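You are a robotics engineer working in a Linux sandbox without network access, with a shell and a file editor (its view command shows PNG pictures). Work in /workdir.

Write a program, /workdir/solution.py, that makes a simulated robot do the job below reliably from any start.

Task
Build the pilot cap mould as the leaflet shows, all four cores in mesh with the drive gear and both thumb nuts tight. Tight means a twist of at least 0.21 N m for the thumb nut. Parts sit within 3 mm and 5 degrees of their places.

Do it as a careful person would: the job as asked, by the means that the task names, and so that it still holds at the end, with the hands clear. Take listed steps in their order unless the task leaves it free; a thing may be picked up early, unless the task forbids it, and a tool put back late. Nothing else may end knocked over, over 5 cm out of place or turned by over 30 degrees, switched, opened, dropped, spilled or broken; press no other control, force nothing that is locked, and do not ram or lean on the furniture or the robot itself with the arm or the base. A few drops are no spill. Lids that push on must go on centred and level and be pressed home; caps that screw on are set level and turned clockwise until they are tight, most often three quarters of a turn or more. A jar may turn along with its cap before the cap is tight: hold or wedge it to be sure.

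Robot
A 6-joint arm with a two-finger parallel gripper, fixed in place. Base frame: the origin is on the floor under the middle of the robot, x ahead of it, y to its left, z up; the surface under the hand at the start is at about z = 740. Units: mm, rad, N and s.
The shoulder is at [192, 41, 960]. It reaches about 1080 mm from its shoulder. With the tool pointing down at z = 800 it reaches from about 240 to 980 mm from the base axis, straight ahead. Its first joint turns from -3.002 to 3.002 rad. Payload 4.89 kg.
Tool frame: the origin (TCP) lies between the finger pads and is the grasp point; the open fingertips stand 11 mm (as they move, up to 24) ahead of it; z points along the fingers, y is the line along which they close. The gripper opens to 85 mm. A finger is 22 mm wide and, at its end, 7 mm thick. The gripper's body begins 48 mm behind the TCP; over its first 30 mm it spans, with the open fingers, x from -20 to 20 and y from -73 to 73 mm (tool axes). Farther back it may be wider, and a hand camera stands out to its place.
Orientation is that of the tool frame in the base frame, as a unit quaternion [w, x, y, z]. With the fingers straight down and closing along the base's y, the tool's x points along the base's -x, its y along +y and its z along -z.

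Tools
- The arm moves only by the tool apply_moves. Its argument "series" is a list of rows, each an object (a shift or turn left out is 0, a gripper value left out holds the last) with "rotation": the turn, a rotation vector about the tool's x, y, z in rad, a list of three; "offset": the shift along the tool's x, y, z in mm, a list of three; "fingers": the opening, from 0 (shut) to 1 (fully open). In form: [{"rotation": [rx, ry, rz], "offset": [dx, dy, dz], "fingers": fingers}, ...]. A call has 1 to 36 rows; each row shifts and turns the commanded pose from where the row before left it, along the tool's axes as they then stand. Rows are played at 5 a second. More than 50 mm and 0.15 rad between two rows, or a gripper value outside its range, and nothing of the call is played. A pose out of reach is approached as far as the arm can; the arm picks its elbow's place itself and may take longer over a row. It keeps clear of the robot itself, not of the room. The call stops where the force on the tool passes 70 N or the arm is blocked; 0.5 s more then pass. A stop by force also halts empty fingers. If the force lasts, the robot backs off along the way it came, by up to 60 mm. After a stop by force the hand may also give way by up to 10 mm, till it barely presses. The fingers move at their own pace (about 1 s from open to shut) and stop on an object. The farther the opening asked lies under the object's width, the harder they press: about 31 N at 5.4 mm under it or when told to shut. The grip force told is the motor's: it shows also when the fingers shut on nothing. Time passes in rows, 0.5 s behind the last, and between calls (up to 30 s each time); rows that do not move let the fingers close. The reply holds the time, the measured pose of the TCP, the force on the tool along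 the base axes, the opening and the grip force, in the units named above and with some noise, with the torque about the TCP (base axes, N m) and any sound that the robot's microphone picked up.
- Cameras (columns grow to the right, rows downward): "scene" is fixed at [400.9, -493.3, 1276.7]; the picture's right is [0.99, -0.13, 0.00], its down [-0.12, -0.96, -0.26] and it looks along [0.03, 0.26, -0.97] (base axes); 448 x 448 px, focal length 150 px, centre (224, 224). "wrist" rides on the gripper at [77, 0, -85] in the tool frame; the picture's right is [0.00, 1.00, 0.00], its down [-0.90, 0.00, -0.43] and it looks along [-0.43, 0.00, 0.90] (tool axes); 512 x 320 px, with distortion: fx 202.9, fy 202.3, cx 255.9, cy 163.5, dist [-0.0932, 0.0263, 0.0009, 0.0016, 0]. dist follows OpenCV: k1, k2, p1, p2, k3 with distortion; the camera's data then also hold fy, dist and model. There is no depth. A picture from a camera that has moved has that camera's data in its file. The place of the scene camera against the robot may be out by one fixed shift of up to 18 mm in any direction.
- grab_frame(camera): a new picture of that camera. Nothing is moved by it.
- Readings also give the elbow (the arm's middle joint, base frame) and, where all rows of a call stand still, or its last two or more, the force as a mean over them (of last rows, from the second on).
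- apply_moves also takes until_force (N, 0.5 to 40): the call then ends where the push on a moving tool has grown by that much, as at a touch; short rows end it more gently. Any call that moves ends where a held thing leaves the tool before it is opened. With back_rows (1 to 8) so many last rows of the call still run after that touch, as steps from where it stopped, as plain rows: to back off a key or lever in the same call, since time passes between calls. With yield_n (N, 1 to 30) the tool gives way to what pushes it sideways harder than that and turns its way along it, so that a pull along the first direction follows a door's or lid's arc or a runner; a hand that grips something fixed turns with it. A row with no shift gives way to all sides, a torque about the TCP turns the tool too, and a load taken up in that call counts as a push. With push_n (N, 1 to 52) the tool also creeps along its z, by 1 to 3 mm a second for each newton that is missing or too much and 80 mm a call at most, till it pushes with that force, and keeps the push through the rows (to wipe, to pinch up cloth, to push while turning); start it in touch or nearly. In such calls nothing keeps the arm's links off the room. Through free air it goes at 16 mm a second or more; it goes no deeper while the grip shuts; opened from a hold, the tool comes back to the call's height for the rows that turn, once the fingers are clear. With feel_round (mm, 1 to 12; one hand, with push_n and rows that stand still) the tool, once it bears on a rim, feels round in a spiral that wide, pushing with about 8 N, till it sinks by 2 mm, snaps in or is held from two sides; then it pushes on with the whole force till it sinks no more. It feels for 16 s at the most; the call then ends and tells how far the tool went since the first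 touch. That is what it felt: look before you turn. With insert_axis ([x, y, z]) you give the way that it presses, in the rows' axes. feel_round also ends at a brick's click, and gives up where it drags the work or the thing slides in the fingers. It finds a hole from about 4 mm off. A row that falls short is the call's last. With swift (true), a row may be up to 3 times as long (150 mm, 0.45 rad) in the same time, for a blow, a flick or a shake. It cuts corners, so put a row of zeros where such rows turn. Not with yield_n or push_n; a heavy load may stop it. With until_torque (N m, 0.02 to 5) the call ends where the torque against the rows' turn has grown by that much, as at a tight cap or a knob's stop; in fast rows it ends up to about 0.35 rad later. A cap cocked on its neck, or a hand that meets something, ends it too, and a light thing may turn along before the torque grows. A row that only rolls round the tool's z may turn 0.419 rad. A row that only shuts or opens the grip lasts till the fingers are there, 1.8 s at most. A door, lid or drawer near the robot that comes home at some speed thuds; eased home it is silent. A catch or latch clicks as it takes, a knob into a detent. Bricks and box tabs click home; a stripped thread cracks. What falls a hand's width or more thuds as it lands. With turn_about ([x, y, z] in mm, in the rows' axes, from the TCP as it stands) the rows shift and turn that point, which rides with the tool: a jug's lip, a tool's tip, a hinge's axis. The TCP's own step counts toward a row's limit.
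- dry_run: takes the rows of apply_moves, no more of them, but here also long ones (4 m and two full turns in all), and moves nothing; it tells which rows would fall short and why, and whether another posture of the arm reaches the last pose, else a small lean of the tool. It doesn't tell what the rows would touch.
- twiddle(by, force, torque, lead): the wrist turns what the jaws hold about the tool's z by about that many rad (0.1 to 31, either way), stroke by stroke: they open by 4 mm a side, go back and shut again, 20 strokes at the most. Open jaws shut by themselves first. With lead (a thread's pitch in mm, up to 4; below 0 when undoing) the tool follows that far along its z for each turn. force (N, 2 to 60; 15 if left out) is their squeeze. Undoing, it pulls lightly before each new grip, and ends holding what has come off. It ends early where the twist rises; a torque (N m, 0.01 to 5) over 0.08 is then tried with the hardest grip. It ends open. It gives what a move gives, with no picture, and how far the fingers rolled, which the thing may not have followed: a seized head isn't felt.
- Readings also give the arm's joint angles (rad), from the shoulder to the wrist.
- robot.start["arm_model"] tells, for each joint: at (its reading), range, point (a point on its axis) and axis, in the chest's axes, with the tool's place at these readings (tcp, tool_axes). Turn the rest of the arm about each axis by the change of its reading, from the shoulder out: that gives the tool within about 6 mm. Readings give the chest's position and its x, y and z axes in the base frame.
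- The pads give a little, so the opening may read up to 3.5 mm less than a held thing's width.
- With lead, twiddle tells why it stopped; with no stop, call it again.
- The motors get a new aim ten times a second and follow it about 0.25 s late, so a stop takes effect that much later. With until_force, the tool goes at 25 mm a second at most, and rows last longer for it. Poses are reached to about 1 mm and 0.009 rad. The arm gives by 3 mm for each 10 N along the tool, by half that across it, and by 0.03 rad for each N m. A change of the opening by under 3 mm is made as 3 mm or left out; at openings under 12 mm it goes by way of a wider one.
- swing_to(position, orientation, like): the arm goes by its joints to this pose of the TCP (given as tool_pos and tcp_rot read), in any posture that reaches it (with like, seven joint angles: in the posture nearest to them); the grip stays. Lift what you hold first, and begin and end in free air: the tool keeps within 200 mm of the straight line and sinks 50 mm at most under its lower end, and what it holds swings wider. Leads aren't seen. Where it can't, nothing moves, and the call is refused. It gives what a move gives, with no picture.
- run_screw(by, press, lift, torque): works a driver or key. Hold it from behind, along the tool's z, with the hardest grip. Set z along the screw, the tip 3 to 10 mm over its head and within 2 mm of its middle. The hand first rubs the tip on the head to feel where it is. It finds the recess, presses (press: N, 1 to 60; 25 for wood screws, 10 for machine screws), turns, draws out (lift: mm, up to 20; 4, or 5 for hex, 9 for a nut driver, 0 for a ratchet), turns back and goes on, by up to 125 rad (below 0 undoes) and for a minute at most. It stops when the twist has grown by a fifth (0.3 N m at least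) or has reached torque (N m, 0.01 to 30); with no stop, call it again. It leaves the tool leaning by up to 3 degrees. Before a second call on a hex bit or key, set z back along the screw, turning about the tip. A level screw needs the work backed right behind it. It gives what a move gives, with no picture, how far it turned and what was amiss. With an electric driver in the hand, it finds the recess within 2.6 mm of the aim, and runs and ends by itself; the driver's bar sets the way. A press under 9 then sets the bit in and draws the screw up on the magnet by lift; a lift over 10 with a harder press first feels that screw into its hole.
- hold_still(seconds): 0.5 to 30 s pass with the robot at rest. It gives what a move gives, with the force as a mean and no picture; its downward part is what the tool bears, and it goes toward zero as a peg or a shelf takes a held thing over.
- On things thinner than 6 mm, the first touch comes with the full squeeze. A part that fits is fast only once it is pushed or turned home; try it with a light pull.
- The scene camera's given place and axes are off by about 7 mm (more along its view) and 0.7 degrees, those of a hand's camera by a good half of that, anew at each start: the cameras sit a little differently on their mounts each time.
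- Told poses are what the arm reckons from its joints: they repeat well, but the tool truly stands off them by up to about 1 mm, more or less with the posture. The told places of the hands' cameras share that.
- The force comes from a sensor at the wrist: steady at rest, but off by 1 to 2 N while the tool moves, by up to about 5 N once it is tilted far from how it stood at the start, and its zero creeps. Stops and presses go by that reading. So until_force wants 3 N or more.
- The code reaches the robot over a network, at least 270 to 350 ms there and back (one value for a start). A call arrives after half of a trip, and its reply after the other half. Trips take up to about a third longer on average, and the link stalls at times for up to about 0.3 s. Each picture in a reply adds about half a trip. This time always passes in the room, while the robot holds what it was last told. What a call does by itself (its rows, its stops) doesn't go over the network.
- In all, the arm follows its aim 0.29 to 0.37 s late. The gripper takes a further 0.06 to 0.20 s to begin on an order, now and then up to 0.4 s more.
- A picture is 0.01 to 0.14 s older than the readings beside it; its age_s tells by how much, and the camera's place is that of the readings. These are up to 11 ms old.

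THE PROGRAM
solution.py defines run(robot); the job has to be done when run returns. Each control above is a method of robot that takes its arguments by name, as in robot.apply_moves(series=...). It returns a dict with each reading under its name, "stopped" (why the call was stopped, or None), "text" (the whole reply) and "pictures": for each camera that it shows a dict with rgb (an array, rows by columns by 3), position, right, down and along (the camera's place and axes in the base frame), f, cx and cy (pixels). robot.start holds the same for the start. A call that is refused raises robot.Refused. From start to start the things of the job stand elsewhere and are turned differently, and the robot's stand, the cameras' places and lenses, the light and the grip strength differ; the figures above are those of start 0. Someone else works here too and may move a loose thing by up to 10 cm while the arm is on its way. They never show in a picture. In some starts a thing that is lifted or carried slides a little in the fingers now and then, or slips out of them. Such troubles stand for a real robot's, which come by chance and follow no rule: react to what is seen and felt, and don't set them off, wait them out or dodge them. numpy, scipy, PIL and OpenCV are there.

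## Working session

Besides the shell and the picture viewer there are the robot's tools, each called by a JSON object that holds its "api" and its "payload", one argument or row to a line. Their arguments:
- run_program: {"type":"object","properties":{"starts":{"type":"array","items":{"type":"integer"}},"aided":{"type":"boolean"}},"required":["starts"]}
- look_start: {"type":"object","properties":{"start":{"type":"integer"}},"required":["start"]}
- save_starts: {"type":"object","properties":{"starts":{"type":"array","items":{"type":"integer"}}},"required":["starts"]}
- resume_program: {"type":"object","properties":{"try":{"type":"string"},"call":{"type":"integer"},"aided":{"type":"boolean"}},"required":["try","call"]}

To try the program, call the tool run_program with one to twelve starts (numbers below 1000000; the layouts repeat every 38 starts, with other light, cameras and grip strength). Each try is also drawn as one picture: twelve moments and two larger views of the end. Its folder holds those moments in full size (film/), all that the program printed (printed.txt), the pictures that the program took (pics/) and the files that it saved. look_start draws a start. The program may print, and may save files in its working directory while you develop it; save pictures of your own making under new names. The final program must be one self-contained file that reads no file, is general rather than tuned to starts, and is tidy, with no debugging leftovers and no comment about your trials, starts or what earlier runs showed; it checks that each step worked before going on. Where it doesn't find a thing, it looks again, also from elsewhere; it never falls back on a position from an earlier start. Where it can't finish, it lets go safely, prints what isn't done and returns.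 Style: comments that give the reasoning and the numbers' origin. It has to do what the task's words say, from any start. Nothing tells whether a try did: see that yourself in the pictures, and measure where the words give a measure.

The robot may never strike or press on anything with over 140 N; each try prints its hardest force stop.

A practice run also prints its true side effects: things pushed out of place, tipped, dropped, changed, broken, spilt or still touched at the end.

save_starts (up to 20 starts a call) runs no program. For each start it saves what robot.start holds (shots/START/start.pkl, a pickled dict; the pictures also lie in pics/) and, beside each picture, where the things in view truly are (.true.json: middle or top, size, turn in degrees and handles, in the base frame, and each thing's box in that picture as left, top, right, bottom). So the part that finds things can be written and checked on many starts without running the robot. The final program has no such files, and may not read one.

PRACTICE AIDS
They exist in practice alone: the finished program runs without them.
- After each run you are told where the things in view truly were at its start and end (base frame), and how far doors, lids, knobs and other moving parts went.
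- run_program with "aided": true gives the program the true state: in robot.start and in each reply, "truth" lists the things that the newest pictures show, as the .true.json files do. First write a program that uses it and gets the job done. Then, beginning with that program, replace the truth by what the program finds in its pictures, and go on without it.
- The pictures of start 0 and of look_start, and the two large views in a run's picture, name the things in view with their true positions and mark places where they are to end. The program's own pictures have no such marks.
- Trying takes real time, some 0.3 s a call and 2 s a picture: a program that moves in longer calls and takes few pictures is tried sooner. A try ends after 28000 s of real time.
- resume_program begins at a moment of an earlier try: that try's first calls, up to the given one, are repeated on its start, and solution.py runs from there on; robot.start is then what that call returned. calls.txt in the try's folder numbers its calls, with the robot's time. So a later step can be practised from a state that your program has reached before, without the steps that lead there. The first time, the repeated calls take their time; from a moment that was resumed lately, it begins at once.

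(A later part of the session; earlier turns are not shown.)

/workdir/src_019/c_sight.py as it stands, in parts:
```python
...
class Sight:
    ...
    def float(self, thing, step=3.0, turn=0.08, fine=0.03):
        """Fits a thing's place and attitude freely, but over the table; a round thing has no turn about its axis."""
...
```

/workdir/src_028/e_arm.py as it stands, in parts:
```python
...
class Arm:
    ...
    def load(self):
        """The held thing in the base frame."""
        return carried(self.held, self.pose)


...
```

{"api": "run_program", "payload": {
  "starts": [190,191,192,193,194,195,196,197,198,199,200,201],
  "aided": false
}}

```text
start 190: the program ran to its end; ended at 1482 s after 450 calls; force stops 0; side effects: none; picture: runs/028_start190/film.png
truly, at the start (base frame, mm): bronze bush middle [689.0, 202.0, 754.0], turned -39.0 degrees; geared core middle [809.0, -7.0, 780.0], turned 149.0 degrees; bronze bush middle [476.0, -216.0, 754.0], turned -159.0 degrees; geared core middle [765.0, 223.0, 780.0], turned -12.0 degrees; bronze bush middle [504.0, -65.0, 754.0], turned -49.0 degrees; geared core middle [730.0, -184.0, 780.0], turned -95.0 degrees; bronze bush middle [842.0, 109.0, 754.0], turned -44.0 degrees; geared core middle [504.0, 89.0, 780.0], turned -109.0 degrees; drive gear middle [498.0, -576.0, 753.0], turned 107.0 degrees; guide pillar middle [622.0, -18.0, 796.0], turned -92.0 degrees; black spacer middle [505.0, -336.0, 759.0], turned -159.0 degrees; guide pillar middle [686.0, -20.0, 796.0], turned -92.0 degrees; black spacer middle [733.0, -447.0, 759.0], turned 152.0 degrees; stripper plate middle [733.0, -659.0, 775.0], turned -171.0 degrees; thumb nut middle [486.0, -390.0, 748.0],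 turned 104.0 degrees; thumb nut middle [507.0, -286.0, 748.0], turned 67.0 degrees
truly, at the end (base frame, mm): geared core middle [645.0, -280.0, 793.0], turned 35.0 degrees; geared core middle [585.0, -280.0, 793.0], turned -32.0 degrees; geared core middle [645.0, -220.0, 793.0], turned 1.0 degrees; geared core middle [585.0, -220.0, 793.0], turned -119.0 degrees; guide pillar middle [663.0, -168.0, 798.0], turned -123.0 degrees; guide pillar middle [567.0, -332.0, 798.0], turned -142.0 degrees; stripper plate middle [615.0, -250.0, 824.0], turned 90.0 degrees; thumb nut middle [615.0, -332.0, 823.0], turned 162.0 degrees; thumb nut middle [615.0, -168.0, 823.0], turned 18.0 degrees; leaflet middle [917.0, -289.0, 873.0], turned -76.0 degrees; plate rest middle [694.0, -628.0, 749.0], turned -79.0 degrees; core holder middle [657.0, 41.0, 754.0], turned -92.0 degrees
A thumb nut has taken a twist of 0.3 N m.
A thumb nut has taken a twist of 0.3 N m.
The mould is built and both thumb nuts are tight.

start 191: the program ran to its end; ended at 1480 s after 448 calls; force stops 0; side effects: none; picture: runs/028_start191/film.png
truly, at the start (base frame, mm): bronze bush middle [744.0, -220.0, 754.0], turned 25.0 degrees; geared core middle [569.0, -69.0, 780.0], turned -101.0 degrees; bronze bush middle [537.0, 155.0, 754.0], turned 158.0 degrees; geared core middle [501.0, 3.0, 780.0], turned -169.0 degrees; bronze bush middle [533.0, -135.0, 754.0], turned 9.0 degrees; geared core middle [514.0, 68.0, 780.0], turned -8.0 degrees; bronze bush middle [430.0, 121.0, 754.0], turned 78.0 degrees; geared core middle [817.0, 191.0, 780.0], turned -121.0 degrees; drive gear middle [450.0, -222.0, 753.0], turned -107.0 degrees; guide pillar middle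 [662.0, -2.0, 796.0], turned -97.0 degrees; black spacer middle [540.0, -662.0, 759.0], turned 164.0 degrees; guide pillar middle [725.0, -10.0, 796.0], turned -97.0 degrees; black spacer middle [491.0, -307.0, 759.0], turned -176.0 degrees; stripper plate middle [706.0, -473.0, 776.0], turned -100.0 degrees; thumb nut middle [523.0, -244.0, 748.0], turned -33.0 degrees; thumb nut middle [452.0, -506.0, 748.0], turned -75.0 degrees
truly, at the end (base frame, mm): geared core middle [645.0, -219.0, 793.0], turned -96.0 degrees; geared core middle [645.0, -280.0, 793.0], turned -163.0 degrees; geared core middle [584.0, -220.0, 793.0], turned -11.0 degrees; geared core middle [584.0, -280.0, 793.0], turned -131.0 degrees; guide pillar middle [663.0, -168.0, 798.0], turned -127.0 degrees; guide pillar middle [567.0, -332.0, 798.0], turned -147.0 degrees; black spacer middle [615.0, -168.0, 787.0], turned 113.0 degrees; stripper plate middle [614.0, -250.0, 824.0], turned 90.0 degrees; thumb nut middle [615.0, -168.0, 823.0], turned -97.0 degrees; thumb nut middle [615.0, -332.0, 823.0], turned -88.0 degrees; plate rest middle [729.0, -578.0, 749.0], turned -89.0 degrees; leaflet middle [966.0, -149.0, 873.0], turned -77.0 degrees; core holder middle [701.0, 54.0, 754.0], turned -97.0 degrees
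A thumb nut has taken a twist of 0.3 N m.
A thumb nut has taken a twist of 0.3 N m.
The mould is built and both thumb nuts are tight.

start 192: the program ran to its end; ended at 1897 s after 624 calls; force stops 0; side effects: none; picture: runs/028_start192/film.png
truly, at the start (base frame, mm): bronze bush middle [451.0, 13.0, 754.0], turned 25.0 degrees; geared core middle [757.0, -167.0, 780.0], turned 81.0 degrees; bronze bush middle [398.0, -86.0, 754.0], turned 36.0 degrees; geared core middle [537.0, 156.0, 780.0], turned 115.0 degrees; bronze bush middle [547.0, 65.0, 754.0], turned -66.0 degrees; geared core middle [727.0, 126.0, 783.0], turned 98.0 degrees; bronze bush middle [452.0, -205.0, 754.0], turned 6.0 degrees; geared core middle [693.0, -150.0, 780.0], turned 81.0 degrees; drive gear middle [357.0, -648.0, 753.0], turned -111.0 degrees; guide pillar middle [636.0, -6.0, 796.0], turned -84.0 degrees; black spacer middle [412.0, -322.0, 759.0], turned -35.0 degrees; guide pillar middle [699.0, 1.0, 796.0], turned -84.0 degrees; black spacer middle [398.0, -457.0, 759.0], turned 25.0 degrees; stripper plate middle [678.0, -655.0, 771.0], turned 65.0 degrees; thumb nut middle [715.0, -403.0, 748.0], turned -103.0 degrees; thumb nut middle [496.0, -544.0, 748.0], turned -37.0 degrees
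truly, at the end (base frame, mm): geared core middle [596.0, -280.0, 793.0], turned 95.0 degrees; geared core middle [535.0, -220.0, 793.0], turned 95.0 degrees; geared core middle [534.0, -281.0, 793.0], turned -20.0 degrees; geared core middle [595.0, -219.0, 793.0], turned 88.0 degrees; guide pillar middle [613.0, -168.0, 798.0], turned -114.0 degrees; guide pillar middle [517.0, -332.0, 798.0], turned -134.0 degrees; stripper plate middle [565.0, -251.0, 824.0], turned 90.0 degrees; thumb nut middle [565.0, -168.0, 823.0], turned -46.0 degrees; thumb nut middle [565.0, -332.0, 823.0], turned -59.0 degrees; plate rest middle [756.0, -569.0, 749.0], turned -109.0 degrees; leaflet middle [927.0, -196.0, 873.0], turned -96.0 degrees; core holder middle [661.0, 57.0, 754.0], turned -84.0 degrees
A core is not home, so that step is done again.
A thumb nut has taken a twist of 0.3 N m.
A thumb nut has taken a twist of 0.25 N m.
The mould is built and both thumb nuts are tight.

start 193: the program ran to its end; ended at 1488 s after 446 calls; force stops 0; side effects: none; picture: runs/028_start193/film.png
truly, at the start (base frame, mm): bronze bush middle [689.0, 98.0, 754.0], turned 169.0 degrees; geared core middle [773.0, -331.0, 780.0], turned 83.0 degrees; bronze bush middle [553.0, -96.0, 754.0], turned 134.0 degrees; geared core middle [520.0, -172.0, 780.0], turned -163.0 degrees; bronze bush middle [904.0, -72.0, 754.0], turned 134.0 degrees; geared core middle [466.0, -71.0, 780.0], turned -89.0 degrees; bronze bush middle [703.0, -259.0, 754.0], turned -149.0 degrees; geared core middle [829.0, -77.0, 780.0], turned -140.0 degrees; drive gear middle [685.0, -342.0, 753.0], turned -18.0 degrees; guide pillar middle [624.0, -96.0, 796.0], turned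 -88.0 degrees; guide pillar middle [688.0, -94.0, 796.0], turned -88.0 degrees; black spacer middle [755.0, -529.0, 759.0], turned -118.0 degrees; stripper plate middle [698.0, -715.0, 775.0], turned 51.0 degrees; thumb nut middle [727.0, -422.0, 748.0], turned -38.0 degrees; core holder middle [653.0, -35.0, 754.0], turned -88.0 degrees
truly, at the end (base frame, mm): geared core middle [596.0, -380.0, 793.0], turned -177.0 degrees; geared core middle [595.0, -319.0, 793.0], turned -136.0 degrees; geared core middle [535.0, -319.0, 793.0], turned -128.0 degrees; geared core middle [535.0, -380.0, 793.0], turned -140.0 degrees; guide pillar middle [613.0, -268.0, 798.0], turned -118.0 degrees; guide pillar middle [517.0, -432.0, 798.0], turned -138.0 degrees; stripper plate middle [565.0, -349.0, 824.0], turned -90.0 degrees; thumb nut middle [565.0, -268.0, 823.0], turned -82.0 degrees; thumb nut middle [565.0, -432.0, 823.0], turned -56.0 degrees; plate rest middle [629.0, -653.0, 749.0], turned -77.0 degrees; leaflet middle [928.0, -362.0, 873.0], turned -94.0 degrees; core holder middle [653.0, -35.0, 754.0], turned -88.0 degrees
A thumb nut has taken a twist of 0.3 N m.
A thumb nut has taken a twist of 0.3 N m.
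The mould is built and both thumb nuts are tight.

start 194: the program ran to its end; ended at 1687 s after 547 calls; force stops 0; side effects: none; picture: runs/028_start194/film.png
truly, at the start (base frame, mm): bronze bush middle [561.0, 161.0, 754.0], turned -128.0 degrees; geared core middle [735.0, 168.0, 780.0], turned 89.0 degrees; geared core middle [373.0, -34.0, 780.0], turned 121.0 degrees; bronze bush middle [726.0, -247.0, 754.0], turned 44.0 degrees; geared core middle [419.0, -254.0, 780.0], turned 30.0 degrees; bronze bush middle [431.0, -320.0, 754.0], turned 102.0 degrees; geared core middle [700.0, -311.0, 780.0], turned 68.0 degrees; drive gear middle [551.0, -754.0, 753.0], turned 41.0 degrees; guide pillar middle [595.0, -92.0, 796.0], turned -102.0 degrees; black spacer middle [338.0, -478.0, 759.0], turned 9.0 degrees; guide pillar middle [658.0, -106.0, 796.0], turned -102.0 degrees; black spacer middle [511.0, -639.0, 759.0], turned 115.0 degrees; stripper plate middle [733.0, -693.0, 774.0], turned -112.0 degrees; thumb nut middle [488.0, -483.0, 748.0], turned 151.0 degrees; thumb nut middle [700.0, -375.0, 748.0], turned 42.0 degrees; core holder middle [639.0, -40.0, 754.0], turned -102.0 degrees
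truly, at the end (base frame, mm): geared core middle [535.0, -270.0, 793.0], turned 85.0 degrees; geared core middle [535.0, -330.0, 793.0], turned 23.0 degrees; geared core middle [595.0, -330.0, 793.0], turned -94.0 degrees; geared core middle [596.0, -270.0, 793.0], turned 179.0 degrees; guide pillar middle [613.0, -218.0, 798.0], turned -122.0 degrees; guide pillar middle [517.0, -382.0, 798.0], turned -61.0 degrees; stripper plate middle [565.0, -300.0, 824.0], turned 90.0 degrees; thumb nut middle [565.0, -382.0, 823.0], turned -154.0 degrees; thumb nut middle [565.0, -218.0, 823.0], turned 6.0 degrees; plate rest middle [738.0, -611.0, 749.0], turned -97.0 degrees; core holder middle [639.0, -40.0, 754.0], turned -102.0 degrees; leaflet middle [907.0, -281.0, 873.0], turned -102.0 degrees
A core has slipped out of the fingers.
A thumb nut has taken a twist of 0.3 N m.
A thumb nut has taken a twist of 0.3 N m.
The mould is built and both thumb nuts are tight.

start 195: the program ran to its end; ended at 1473 s after 445 calls; force stops 0; side effects: none; picture: runs/028_start195/film.png
truly, at the start (base frame, mm): bronze bush middle [678.0, 132.0, 754.0], turned -98.0 degrees; geared core middle [724.0, -102.0, 780.0], turned -112.0 degrees; bronze bush middle [683.0, 55.0, 754.0], turned 102.0 degrees; geared core middle [765.0, -290.0, 780.0], turned 172.0 degrees; bronze bush middle [439.0, 85.0, 754.0], turned -113.0 degrees; geared core middle [867.0, 5.0, 780.0], turned 74.0 degrees; bronze bush middle [408.0, -295.0, 754.0], turned 107.0 degrees; geared core middle [414.0, -104.0, 780.0], turned 101.0 degrees; drive gear middle [344.0, -637.0, 753.0], turned 45.0 degrees; guide pillar middle [537.0, -18.0, 796.0], turned -93.0 degrees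; black spacer middle [481.0, -381.0, 759.0], turned 136.0 degrees; guide pillar middle [601.0, -22.0, 796.0], turned -93.0 degrees; black spacer middle [695.0, -492.0, 759.0], turned 161.0 degrees; stripper plate middle [643.0, -647.0, 773.0], turned 124.0 degrees; thumb nut middle [699.0, -438.0, 748.0], turned -81.0 degrees; thumb nut middle [631.0, -492.0, 748.0], turned 132.0 degrees
truly, at the end (base frame, mm): geared core middle [535.0, -269.0, 793.0], turned -99.0 degrees; geared core middle [595.0, -269.0, 793.0], turned -81.0 degrees; geared core middle [535.0, -330.0, 793.0], turned -56.0 degrees; geared core middle [595.0, -330.0, 793.0], turned -48.0 degrees; guide pillar middle [613.0, -218.0, 798.0], turned -123.0 degrees; guide pillar middle [517.0, -382.0, 798.0], turned -143.0 degrees; black spacer middle [565.0, -217.0, 787.0], turned -97.0 degrees; stripper plate middle [565.0, -300.0, 824.0], turned 90.0 degrees; thumb nut middle [565.0, -218.0, 823.0], turned -115.0 degrees; thumb nut middle [565.0, -382.0, 823.0], turned 18.0 degrees; plate rest middle [745.0, -616.0, 749.0], turned -99.0 degrees; leaflet middle [916.0, -304.0, 873.0], turned -91.0 degrees; core holder middle [573.0, 40.0, 754.0], turned -93.0 degrees
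A thumb nut has taken a twist of 0.25 N m.
A thumb nut has taken a twist of 0.3 N m.
The mould is built and both thumb nuts are tight.

start 196: the program ran to its end; ended at 1606 s after 496 calls; force stops 0; side effects: none; picture: runs/028_start196/film.png
truly, at the start (base frame, mm): bronze bush middle [825.0, 35.0, 754.0], turned -91.0 degrees; geared core middle [571.0, 107.0, 780.0], turned -25.0 degrees; bronze bush middle [484.0, 190.0, 754.0], turned 106.0 degrees; geared core middle [643.0, -98.0, 780.0], turned 109.0 degrees; bronze bush middle [848.0, 90.0, 754.0], turned 73.0 degrees; geared core middle [536.0, -55.0, 780.0], turned -120.0 degrees; bronze bush middle [799.0, -229.0, 754.0], turned -8.0 degrees; geared core middle [380.0, 11.0, 780.0], turned -27.0 degrees; drive gear middle [483.0, -204.0, 753.0], turned -51.0 degrees; guide pillar middle [691.0, -20.0, 796.0], turned -89.0 degrees; black spacer middle [788.0, -377.0, 759.0], turned -22.0 degrees; guide pillar middle [755.0, -19.0, 796.0], turned -89.0 degrees; black spacer middle [522.0, -425.0, 759.0], turned 71.0 degrees; stripper plate middle [740.0, -702.0, 771.0], turned 73.0 degrees; thumb nut middle [463.0, -310.0, 748.0], turned 12.0 degrees; thumb nut middle [697.0, -428.0, 748.0], turned -26.0 degrees
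truly, at the end (base frame, mm): geared core middle [584.0, -220.0, 793.0], turned -116.0 degrees; geared core middle [645.0, -220.0, 793.0], turned 128.0 degrees; geared core middle [645.0, -280.0, 793.0], turned -112.0 degrees; geared core middle [585.0, -280.0, 793.0], turned 50.0 degrees; guide pillar middle [567.0, -332.0, 798.0], turned -117.0 degrees; guide pillar middle [663.0, -168.0, 798.0], turned -39.0 degrees; stripper plate middle [615.0, -250.0, 824.0], turned -90.0 degrees; thumb nut middle [615.0, -168.0, 823.0], turned -89.0 degrees; thumb nut middle [615.0, -332.0, 823.0], turned -60.0 degrees; plate rest middle [730.0, -583.0, 749.0], turned -70.0 degrees; leaflet middle [974.0, -250.0, 873.0], turned -91.0 degrees; core holder middle [722.0, 40.0, 754.0], turned -89.0 degrees
A pillar has slipped out of the fingers.
A pillar is not home, so that step is done again.
A thumb nut has taken a twist of 0.3 N m.
A thumb nut has taken a twist of 0.3 N m.
The mould is built and both thumb nuts are tight.

start 197: the program ran to its end; ended at 1569 s after 501 calls; force stops 0; side effects: none; picture: runs/028_start197/film.png
truly, at the start (base frame, mm): bronze bush middle [565.0, -23.0, 754.0], turned 11.0 degrees; geared core middle [725.0, -240.0, 780.0], turned 49.0 degrees; bronze bush middle [385.0, -236.0, 754.0], turned -86.0 degrees; geared core middle [516.0, -168.0, 780.0], turned -132.0 degrees; bronze bush middle [537.0, 117.0, 754.0], turned 108.0 degrees; geared core middle [813.0, -94.0, 780.0], turned 42.0 degrees; bronze bush middle [668.0, -348.0, 754.0], turned 121.0 degrees; geared core middle [742.0, -379.0, 780.0], turned -130.0 degrees; drive gear middle [399.0, -306.0, 753.0], turned 95.0 degrees; guide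 pillar middle [658.0, -97.0, 796.0], turned -87.0 degrees; black spacer middle [678.0, -438.0, 759.0], turned -132.0 degrees; guide pillar middle [722.0, -94.0, 796.0], turned -87.0 degrees; black spacer middle [426.0, -400.0, 759.0], turned -40.0 degrees; stripper plate middle [616.0, -821.0, 769.0], turned -71.0 degrees; thumb nut middle [679.0, -520.0, 748.0], turned 95.0 degrees; thumb nut middle [761.0, -483.0, 748.0], turned 176.0 degrees
truly, at the end (base frame, mm): geared core middle [535.0, -320.0, 793.0], turned 65.0 degrees; geared core middle [596.0, -380.0, 793.0], turned -34.0 degrees; geared core middle [535.0, -381.0, 793.0], turned -129.0 degrees; geared core middle [596.0, -320.0, 793.0], turned 1.0 degrees; guide pillar middle [613.0, -268.0, 798.0], turned -117.0 degrees; guide pillar middle [517.0, -432.0, 798.0], turned -137.0 degrees; stripper plate middle [565.0, -350.0, 824.0], turned 90.0 degrees; thumb nut middle [565.0, -268.0, 823.0], turned 68.0 degrees; thumb nut middle [565.0, -432.0, 823.0], turned 7.0 degrees; plate rest middle [656.0, -667.0, 749.0], turned -73.0 degrees; leaflet middle [904.0, -354.0, 873.0], turned -87.0 degrees; core holder middle [687.0, -35.0, 754.0], turned -87.0 degrees
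A thumb nut has taken a twist of 0.3 N m.
A thumb nut has taken a twist of 0.3 N m.
The mould is built and both thumb nuts are tight.

start 198: the program ran to its end; ended at 1596 s after 497 calls; force stops 0; side effects: none; picture: runs/028_start198/film.png
truly, at the start (base frame, mm): bronze bush middle [419.0, -158.0, 754.0], turned -50.0 degrees; geared core middle [497.0, -216.0, 780.0], turned -33.0 degrees; bronze bush middle [686.0, 10.0, 754.0], turned -98.0 degrees; geared core middle [755.0, -348.0, 780.0], turned 82.0 degrees; bronze bush middle [520.0, -135.0, 754.0], turned 163.0 degrees; geared core middle [363.0, -38.0, 780.0], turned 168.0 degrees; bronze bush middle [662.0, -404.0, 754.0], turned -37.0 degrees; geared core middle [764.0, -276.0, 780.0], turned 84.0 degrees; drive gear middle [746.0, -429.0, 753.0], turned 149.0 degrees; guide pillar middle [615.0, -190.0, 796.0], turned -95.0 degrees; black spacer middle [587.0, -575.0, 759.0], turned -131.0 degrees; guide pillar middle [679.0, -196.0, 796.0], turned -95.0 degrees; black spacer middle [458.0, -845.0, 759.0], turned 155.0 degrees; stripper plate middle [623.0, -798.0, 773.0], turned 121.0 degrees; thumb nut middle [443.0, -363.0, 748.0], turned -5.0 degrees; thumb nut middle [711.0, -510.0, 748.0], turned 129.0 degrees
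truly, at the end (base frame, mm): geared core middle [595.0, -370.0, 793.0], turned -169.0 degrees; geared core middle [595.0, -430.0, 793.0], turned 179.0 degrees; geared core middle [535.0, -430.0, 793.0], turned -122.0 degrees; geared core middle [534.0, -370.0, 793.0], turned 21.0 degrees; guide pillar middle [613.0, -318.0, 798.0], turned -116.0 degrees; guide pillar middle [517.0, -482.0, 798.0], turned -55.0 degrees; stripper plate middle [565.0, -399.0, 824.0], turned -90.0 degrees; thumb nut middle [565.0, -318.0, 823.0], turned -49.0 degrees; thumb nut middle [565.0, -482.0, 823.0], turned -25.0 degrees; plate rest middle [669.0, -713.0, 749.0], turned -114.0 degrees; core holder middle [653.0, -133.0, 754.0], turned -95.0 degrees; leaflet middle [917.0, -338.0, 873.0], turned -87.0 degrees
A thumb nut has taken a twist of 0.25 N m.
A thumb nut has taken a twist of 0.25 N m.
The mould is built and both thumb nuts are tight.

start 199: the program ran to its end; ended at 1924 s after 584 calls; force stops 0; side effects: none; picture: runs/028_start199/film.png
truly, at the start (base frame, mm): bronze bush middle [636.0, 189.0, 754.0], turned 70.0 degrees; geared core middle [491.0, 142.0, 780.0], turned 4.0 degrees; bronze bush middle [563.0, -153.0, 754.0], turned -103.0 degrees; geared core middle [418.0, -127.0, 780.0], turned -110.0 degrees; bronze bush middle [961.0, -42.0, 754.0], turned -108.0 degrees; geared core middle [709.0, -65.0, 758.0], turned -6.0 degrees; bronze bush middle [900.0, -6.0, 754.0], turned 171.0 degrees; geared core middle [643.0, -108.0, 780.0], turned -178.0 degrees; drive gear middle [572.0, -521.0, 753.0], turned -26.0 degrees; guide pillar middle [763.0, -34.0, 796.0], turned -87.0 degrees; guide pillar middle [827.0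, -31.0, 796.0], turned -87.0 degrees; stripper plate middle [800.0, -699.0, 774.0], turned 147.0 degrees; thumb nut middle [646.0, -600.0, 748.0], turned -119.0 degrees; thumb nut middle [685.0, -518.0, 748.0], turned -73.0 degrees; core holder middle [792.0, 27.0, 754.0], turned -87.0 degrees
truly, at the end (base frame, mm): geared core middle [635.0, -269.0, 793.0], turned -10.0 degrees; geared core middle [696.0, -330.0, 793.0], turned 101.0 degrees; geared core middle [635.0, -330.0, 793.0], turned 60.0 degrees; geared core middle [695.0, -269.0, 793.0], turned -169.0 degrees; guide pillar middle [713.0, -218.0, 798.0], turned -117.0 degrees; guide pillar middle [617.0, -382.0, 798.0], turned -176.0 degrees; stripper plate middle [666.0, -300.0, 824.0], turned -90.0 degrees; thumb nut middle [665.0, -382.0, 823.0], turned 100.0 degrees; thumb nut middle [665.0, -218.0, 823.0], turned -84.0 degrees; leaflet middle [921.0, -313.0, 873.0], turned -81.0 degrees; plate rest middle [776.0, -653.0, 749.0], turned -118.0 degrees
A spacer has slipped out of the fingers.
A plate has slipped out of the fingers.
A thumb nut has taken a twist of 0.3 N m.
A thumb nut has taken a twist of 0.3 N m.
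The mould is built and both thumb nuts are tight.

start 200: the program ran to its end; ended at 1769 s after 551 calls; force stops 0; side effects: none; picture: runs/028_start200/film.png
truly, at the start (base frame, mm): bronze bush middle [839.0, -105.0, 754.0], turned -65.0 degrees; geared core middle [701.0, 190.0, 783.0], turned 37.0 degrees; bronze bush middle [621.0, 218.0, 754.0], turned -45.0 degrees; geared core middle [895.0, 253.0, 780.0], turned -66.0 degrees; bronze bush middle [474.0, -146.0, 754.0], turned 118.0 degrees; geared core middle [451.0, 95.0, 780.0], turned -76.0 degrees; bronze bush middle [526.0, 234.0, 754.0], turned 128.0 degrees; geared core middle [642.0, 45.0, 780.0], turned 105.0 degrees; drive gear middle [782.0, -336.0, 753.0], turned 134.0 degrees; guide pillar middle [733.0, 25.0, 796.0], turned -90.0 degrees; black spacer middle [652.0, -497.0, 759.0], turned -64.0 degrees; guide pillar middle [797.0, 25.0, 796.0], turned -90.0 degrees; black spacer middle [687.0, -398.0, 759.0], turned 102.0 degrees; stripper plate middle [587.0, -651.0, 758.0], turned 64.0 degrees; thumb nut middle [562.0, -522.0, 748.0], turned -173.0 degrees; thumb nut middle [655.0, -551.0, 748.0], turned -145.0 degrees
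truly, at the end (base frame, mm): geared core middle [635.0, -230.0, 793.0], turned 179.0 degrees; geared core middle [634.0, -169.0, 793.0], turned 122.0 degrees; geared core middle [695.0, -230.0, 793.0], turned -115.0 degrees; geared core middle [695.0, -169.0, 793.0], turned 105.0 degrees; guide pillar middle [713.0, -118.0, 798.0], turned -110.0 degrees; guide pillar middle [617.0, -282.0, 798.0], turned -50.0 degrees; stripper plate middle [665.0, -199.0, 824.0], turned -90.0 degrees; thumb nut middle [665.0, -118.0, 823.0], turned -168.0 degrees; thumb nut middle [665.0, -282.0, 823.0], turned 101.0 degrees; plate rest middle [805.0, -500.0, 749.0], turned -90.0 degrees; leaflet middle [1016.0, -167.0, 873.0], turned -89.0 degrees; core holder middle [765.0, 85.0, 754.0], turned -90.0 degrees
A bush has slipped out of the fingers.
A core has slipped out of the fingers.
A thumb nut has taken a twist of 0.25 N m.
A thumb nut has taken a twist of 0.25 N m.
The mould is built and both thumb nuts are tight.

start 201: the program ran to its end; ended at 1537 s after 464 calls; force stops 0; side effects: none; picture: runs/028_start201/film.png
truly, at the start (base frame, mm): bronze bush middle [419.0, -115.0, 754.0], turned 68.0 degrees; geared core middle [609.0, 113.0, 780.0], turned 37.0 degrees; bronze bush middle [458.0, -211.0, 754.0], turned -144.0 degrees; geared core middle [718.0, 251.0, 780.0], turned 116.0 degrees; bronze bush middle [710.0, -183.0, 754.0], turned 118.0 degrees; geared core middle [561.0, 19.0, 780.0], turned -98.0 degrees; bronze bush middle [362.0, -21.0, 754.0], turned -21.0 degrees; geared core middle [840.0, 80.0, 780.0], turned -70.0 degrees; drive gear middle [415.0, -297.0, 753.0], turned 126.0 degrees; guide pillar middle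 [702.0, 26.0, 796.0], turned -82.0 degrees; black spacer middle [798.0, -182.0, 759.0], turned 79.0 degrees; guide pillar middle [765.0, 35.0, 796.0], turned -82.0 degrees; black spacer middle [677.0, -410.0, 759.0], turned 70.0 degrees; stripper plate middle [670.0, -610.0, 774.0], turned -65.0 degrees; thumb nut middle [798.0, -428.0, 748.0], turned -137.0 degrees; thumb nut middle [784.0, -275.0, 748.0], turned 80.0 degrees
truly, at the end (base frame, mm): geared core middle [645.0, -230.0, 793.0], turned -39.0 degrees; geared core middle [585.0, -230.0, 793.0], turned 96.0 degrees; geared core middle [645.0, -169.0, 793.0], turned -101.0 degrees; geared core middle [584.0, -169.0, 793.0], turned -70.0 degrees; guide pillar middle [663.0, -118.0, 798.0], turned -102.0 degrees; guide pillar middle [567.0, -282.0, 798.0], turned -42.0 degrees; stripper plate middle [614.0, -200.0, 824.0], turned 90.0 degrees; thumb nut middle [615.0, -282.0, 823.0], turned 53.0 degrees; thumb nut middle [615.0, -118.0, 823.0], turned 126.0 degrees; plate rest middle [678.0, -525.0, 749.0], turned -97.0 degrees; leaflet middle [965.0, -256.0, 873.0], turned -96.0 degrees; core holder middle [725.0, 90.0, 754.0], turned -82.0 degrees
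A thumb nut has taken a twist of 0.3 N m.
A thumb nut has taken a twist of 0.3 N m.
The mould is built and both thumb nuts are tight.
```

View /workdir/runs/028_start192/film.png

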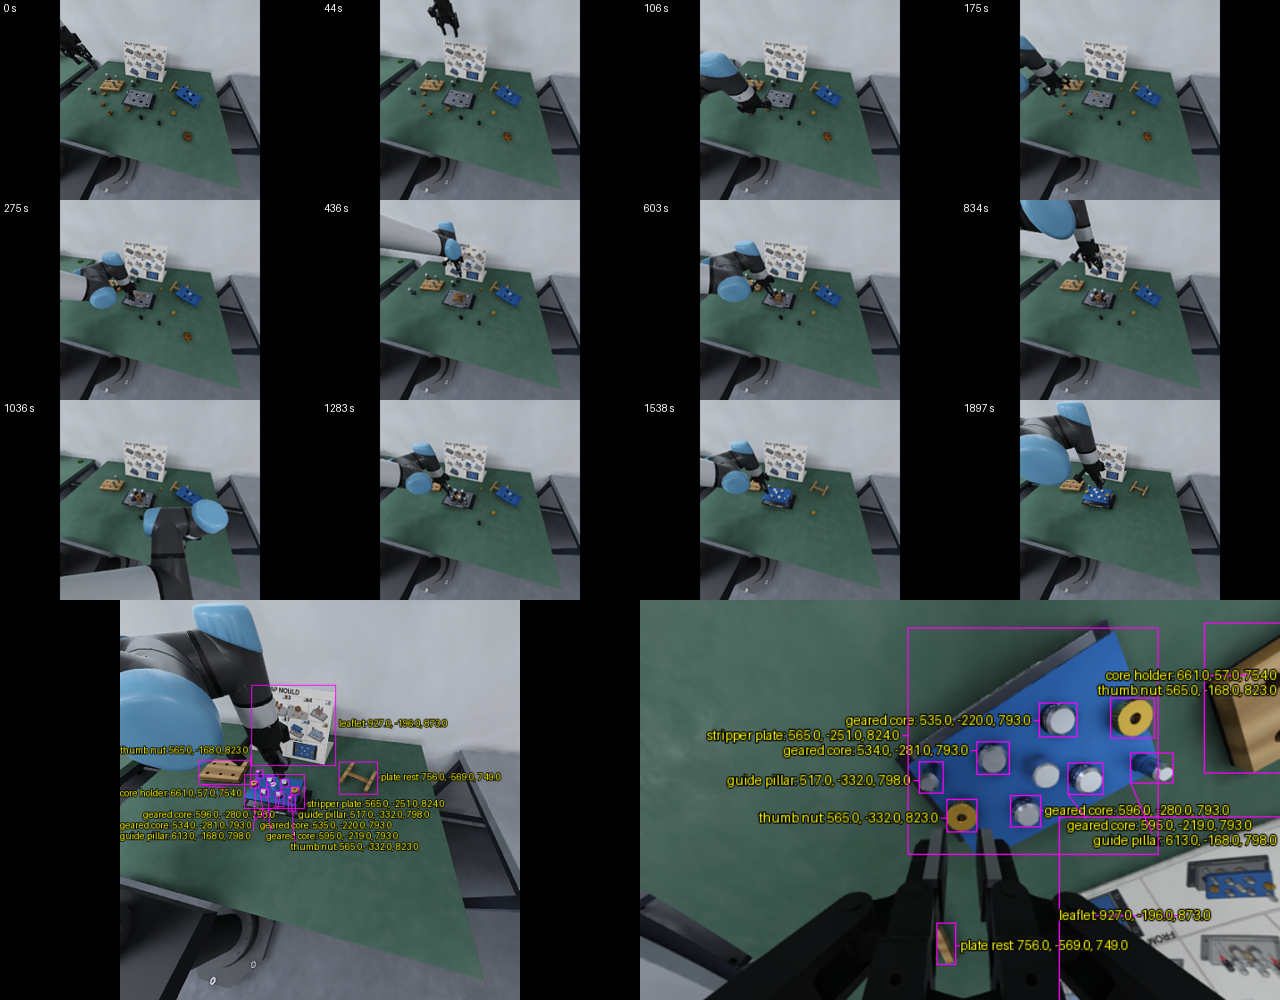

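View /workdir/runs/028_start199/film.png

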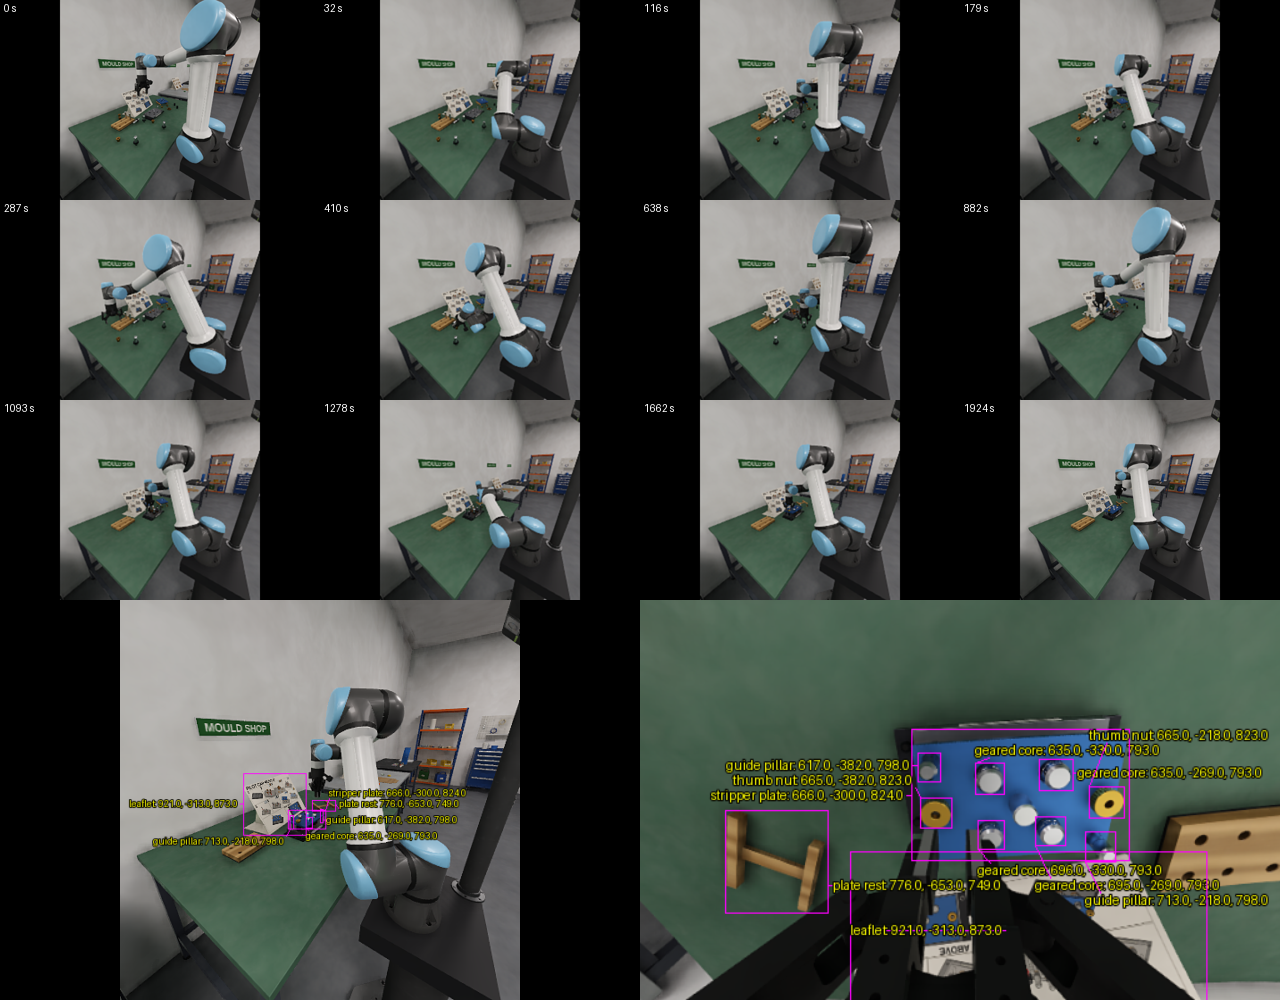

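```bash
cd /workdir; ls runs/028_start192 runs/028_start192/film; head -5 runs/028_start192/calls.txt | cut -c1-300; wc -l runs/028_start192/calls.txt
```

```text
runs/028_start192:
calls.txt
film
film.png
pics
printed.txt
solution.py

runs/028_start192/film:
00_0s.png
01_44s.png
02_106s.png
03_175s.png
04_275s.png
05_436s.png
06_603s.png
07_834s.png
08_1036s.png
09_1283s.png
10_1538s.png
11_1897s.png
1 3.9 s apply_moves
2 4.3 s grab_frame
3 6.5 s apply_moves
4 6.9 s grab_frame
5 9.1 s apply_moves
624 runs/028_start192/calls.txt
```

```bash
cd /workdir; ls runs/028_start192/pics | head -4; ls runs/028_start192/pics/*.png | wc -l; python3 - <<'EOF'
import json,glob,re
calls=[l.split() for l in open('runs/028_start192/calls.txt')]
pics=sorted(glob.glob('runs/028_start192/pics/*wrist.json'))
g=[c for c in calls if c[3]=='grab_frame']
print(len(g),len(pics))
print(json.load(open(pics[5])).keys())
off=len(pics)-len(g)
for i,c in enumerate(g):
    t=float(c[1])
    if 430<t<1150:
        j=json.load(open(pics[i+off])); print(c[0],t,pics[i+off].split('/')[-1][:3],[round(v) for v in j['position']],end=' | ')
EOF
```

```text
000_scene.json
000_scene.png
000_wrist.json
000_wrist.png
125
123 124
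dict_keys(['position', 'right', 'down', 'along', 'f', 'cx', 'cy', 'fy', 'dist', 'model', 'age_s'])
172 436.0 209 [692, -152, 964] | 174 439.8 212 [606, -131, 909] | 176 443.6 214 [691, -28, 963] | 179 451.9 217 [643, -92, 948] | 197 497.8 237 [757, -168, 963] | 199 501.6 239 [672, -148, 910] | 201 505.4 241 [757, -44, 963] | 204 513.4 245 [708, -109, 948] | 225 565.0 267 [536, 155, 964] | 227 568.8 269 [452, 128, 910] | 229 572.6 272 [471, 261, 964] | 232 580.6 275 [464, 181, 948] | 250 628.6 294 [731, 123, 964] | 252 632.4 296 [644, 108, 910] | 254 636.2 299 [679, 237, 964] | 257 644.4 302 [663, 163, 948] | 327 794.7 376 [495, -258, 939] | 329 799.2 378 [581, -320, 963] | 331 802.2 380 [476, -381, 963] | 334 812.6 383 [188, -275, 1086] | 336 815.2 385 [293, -195, 1086] | 338 817.8 387 [352, -79, 1085] | 340 820.4 389 [358, 53, 1086] | 342 823.0 391 [308, 173, 1085] | 344 826.0 393 [530, 249, 1085] | 346 828.8 395 [584, 92, 1085] | 348 831.6 397 [588, -75, 1085] | 350 834.5 400 [539, -234, 1085] | 352 837.3 402 [443, -371, 1085] | 354 840.2 404 [310, -471, 1085] | 356 843.0 406 [444, -613, 1084] | 358 845.6 408 [562, -520, 1084] | 360 848.0 410 [542, -499, 1195] | 362 850.8 412 [660, -346, 1194] | 364 854.4 414 [733, -167, 1194] | 366 857.2 416 [753, 24, 1195] | 368 860.0 418 [727, 191, 1195] | 370 886.3 421 [544, -308, 964] | 372 890.1 423 [472, -263, 911] | 374 893.9 425 [582, -195, 964] | 377 904.8 428 [486, -319, 960] | 390 951.7 442 [542, -307, 964] | 392 958.3 444 [471, -262, 910] | 394 962.1 446 [455, -389, 964] | 396 965.6 448 [342, -596, 964] | 398 970.4 450 [298, -502, 910] | 400 974.4 452 [207, -624, 964] | 403 983.6 456 [224, -528, 809] | 415 1017.5 468 [342, -598, 964] | 417 1020.3 470 [303, -518, 910] | 419 1024.2 472 [438, -520, 964] | 422 1032.2 475 [354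, -523, 948] | 440 1081.5 494 [636, -10, 964] | 442 1085.3 496 [557, -8, 910] | 445 1095.7 500 [559, -9, 976] | 463 1141.4 518 [700, -2, 963] | 465 1145.3 520 [622, -2, 910] | 
```

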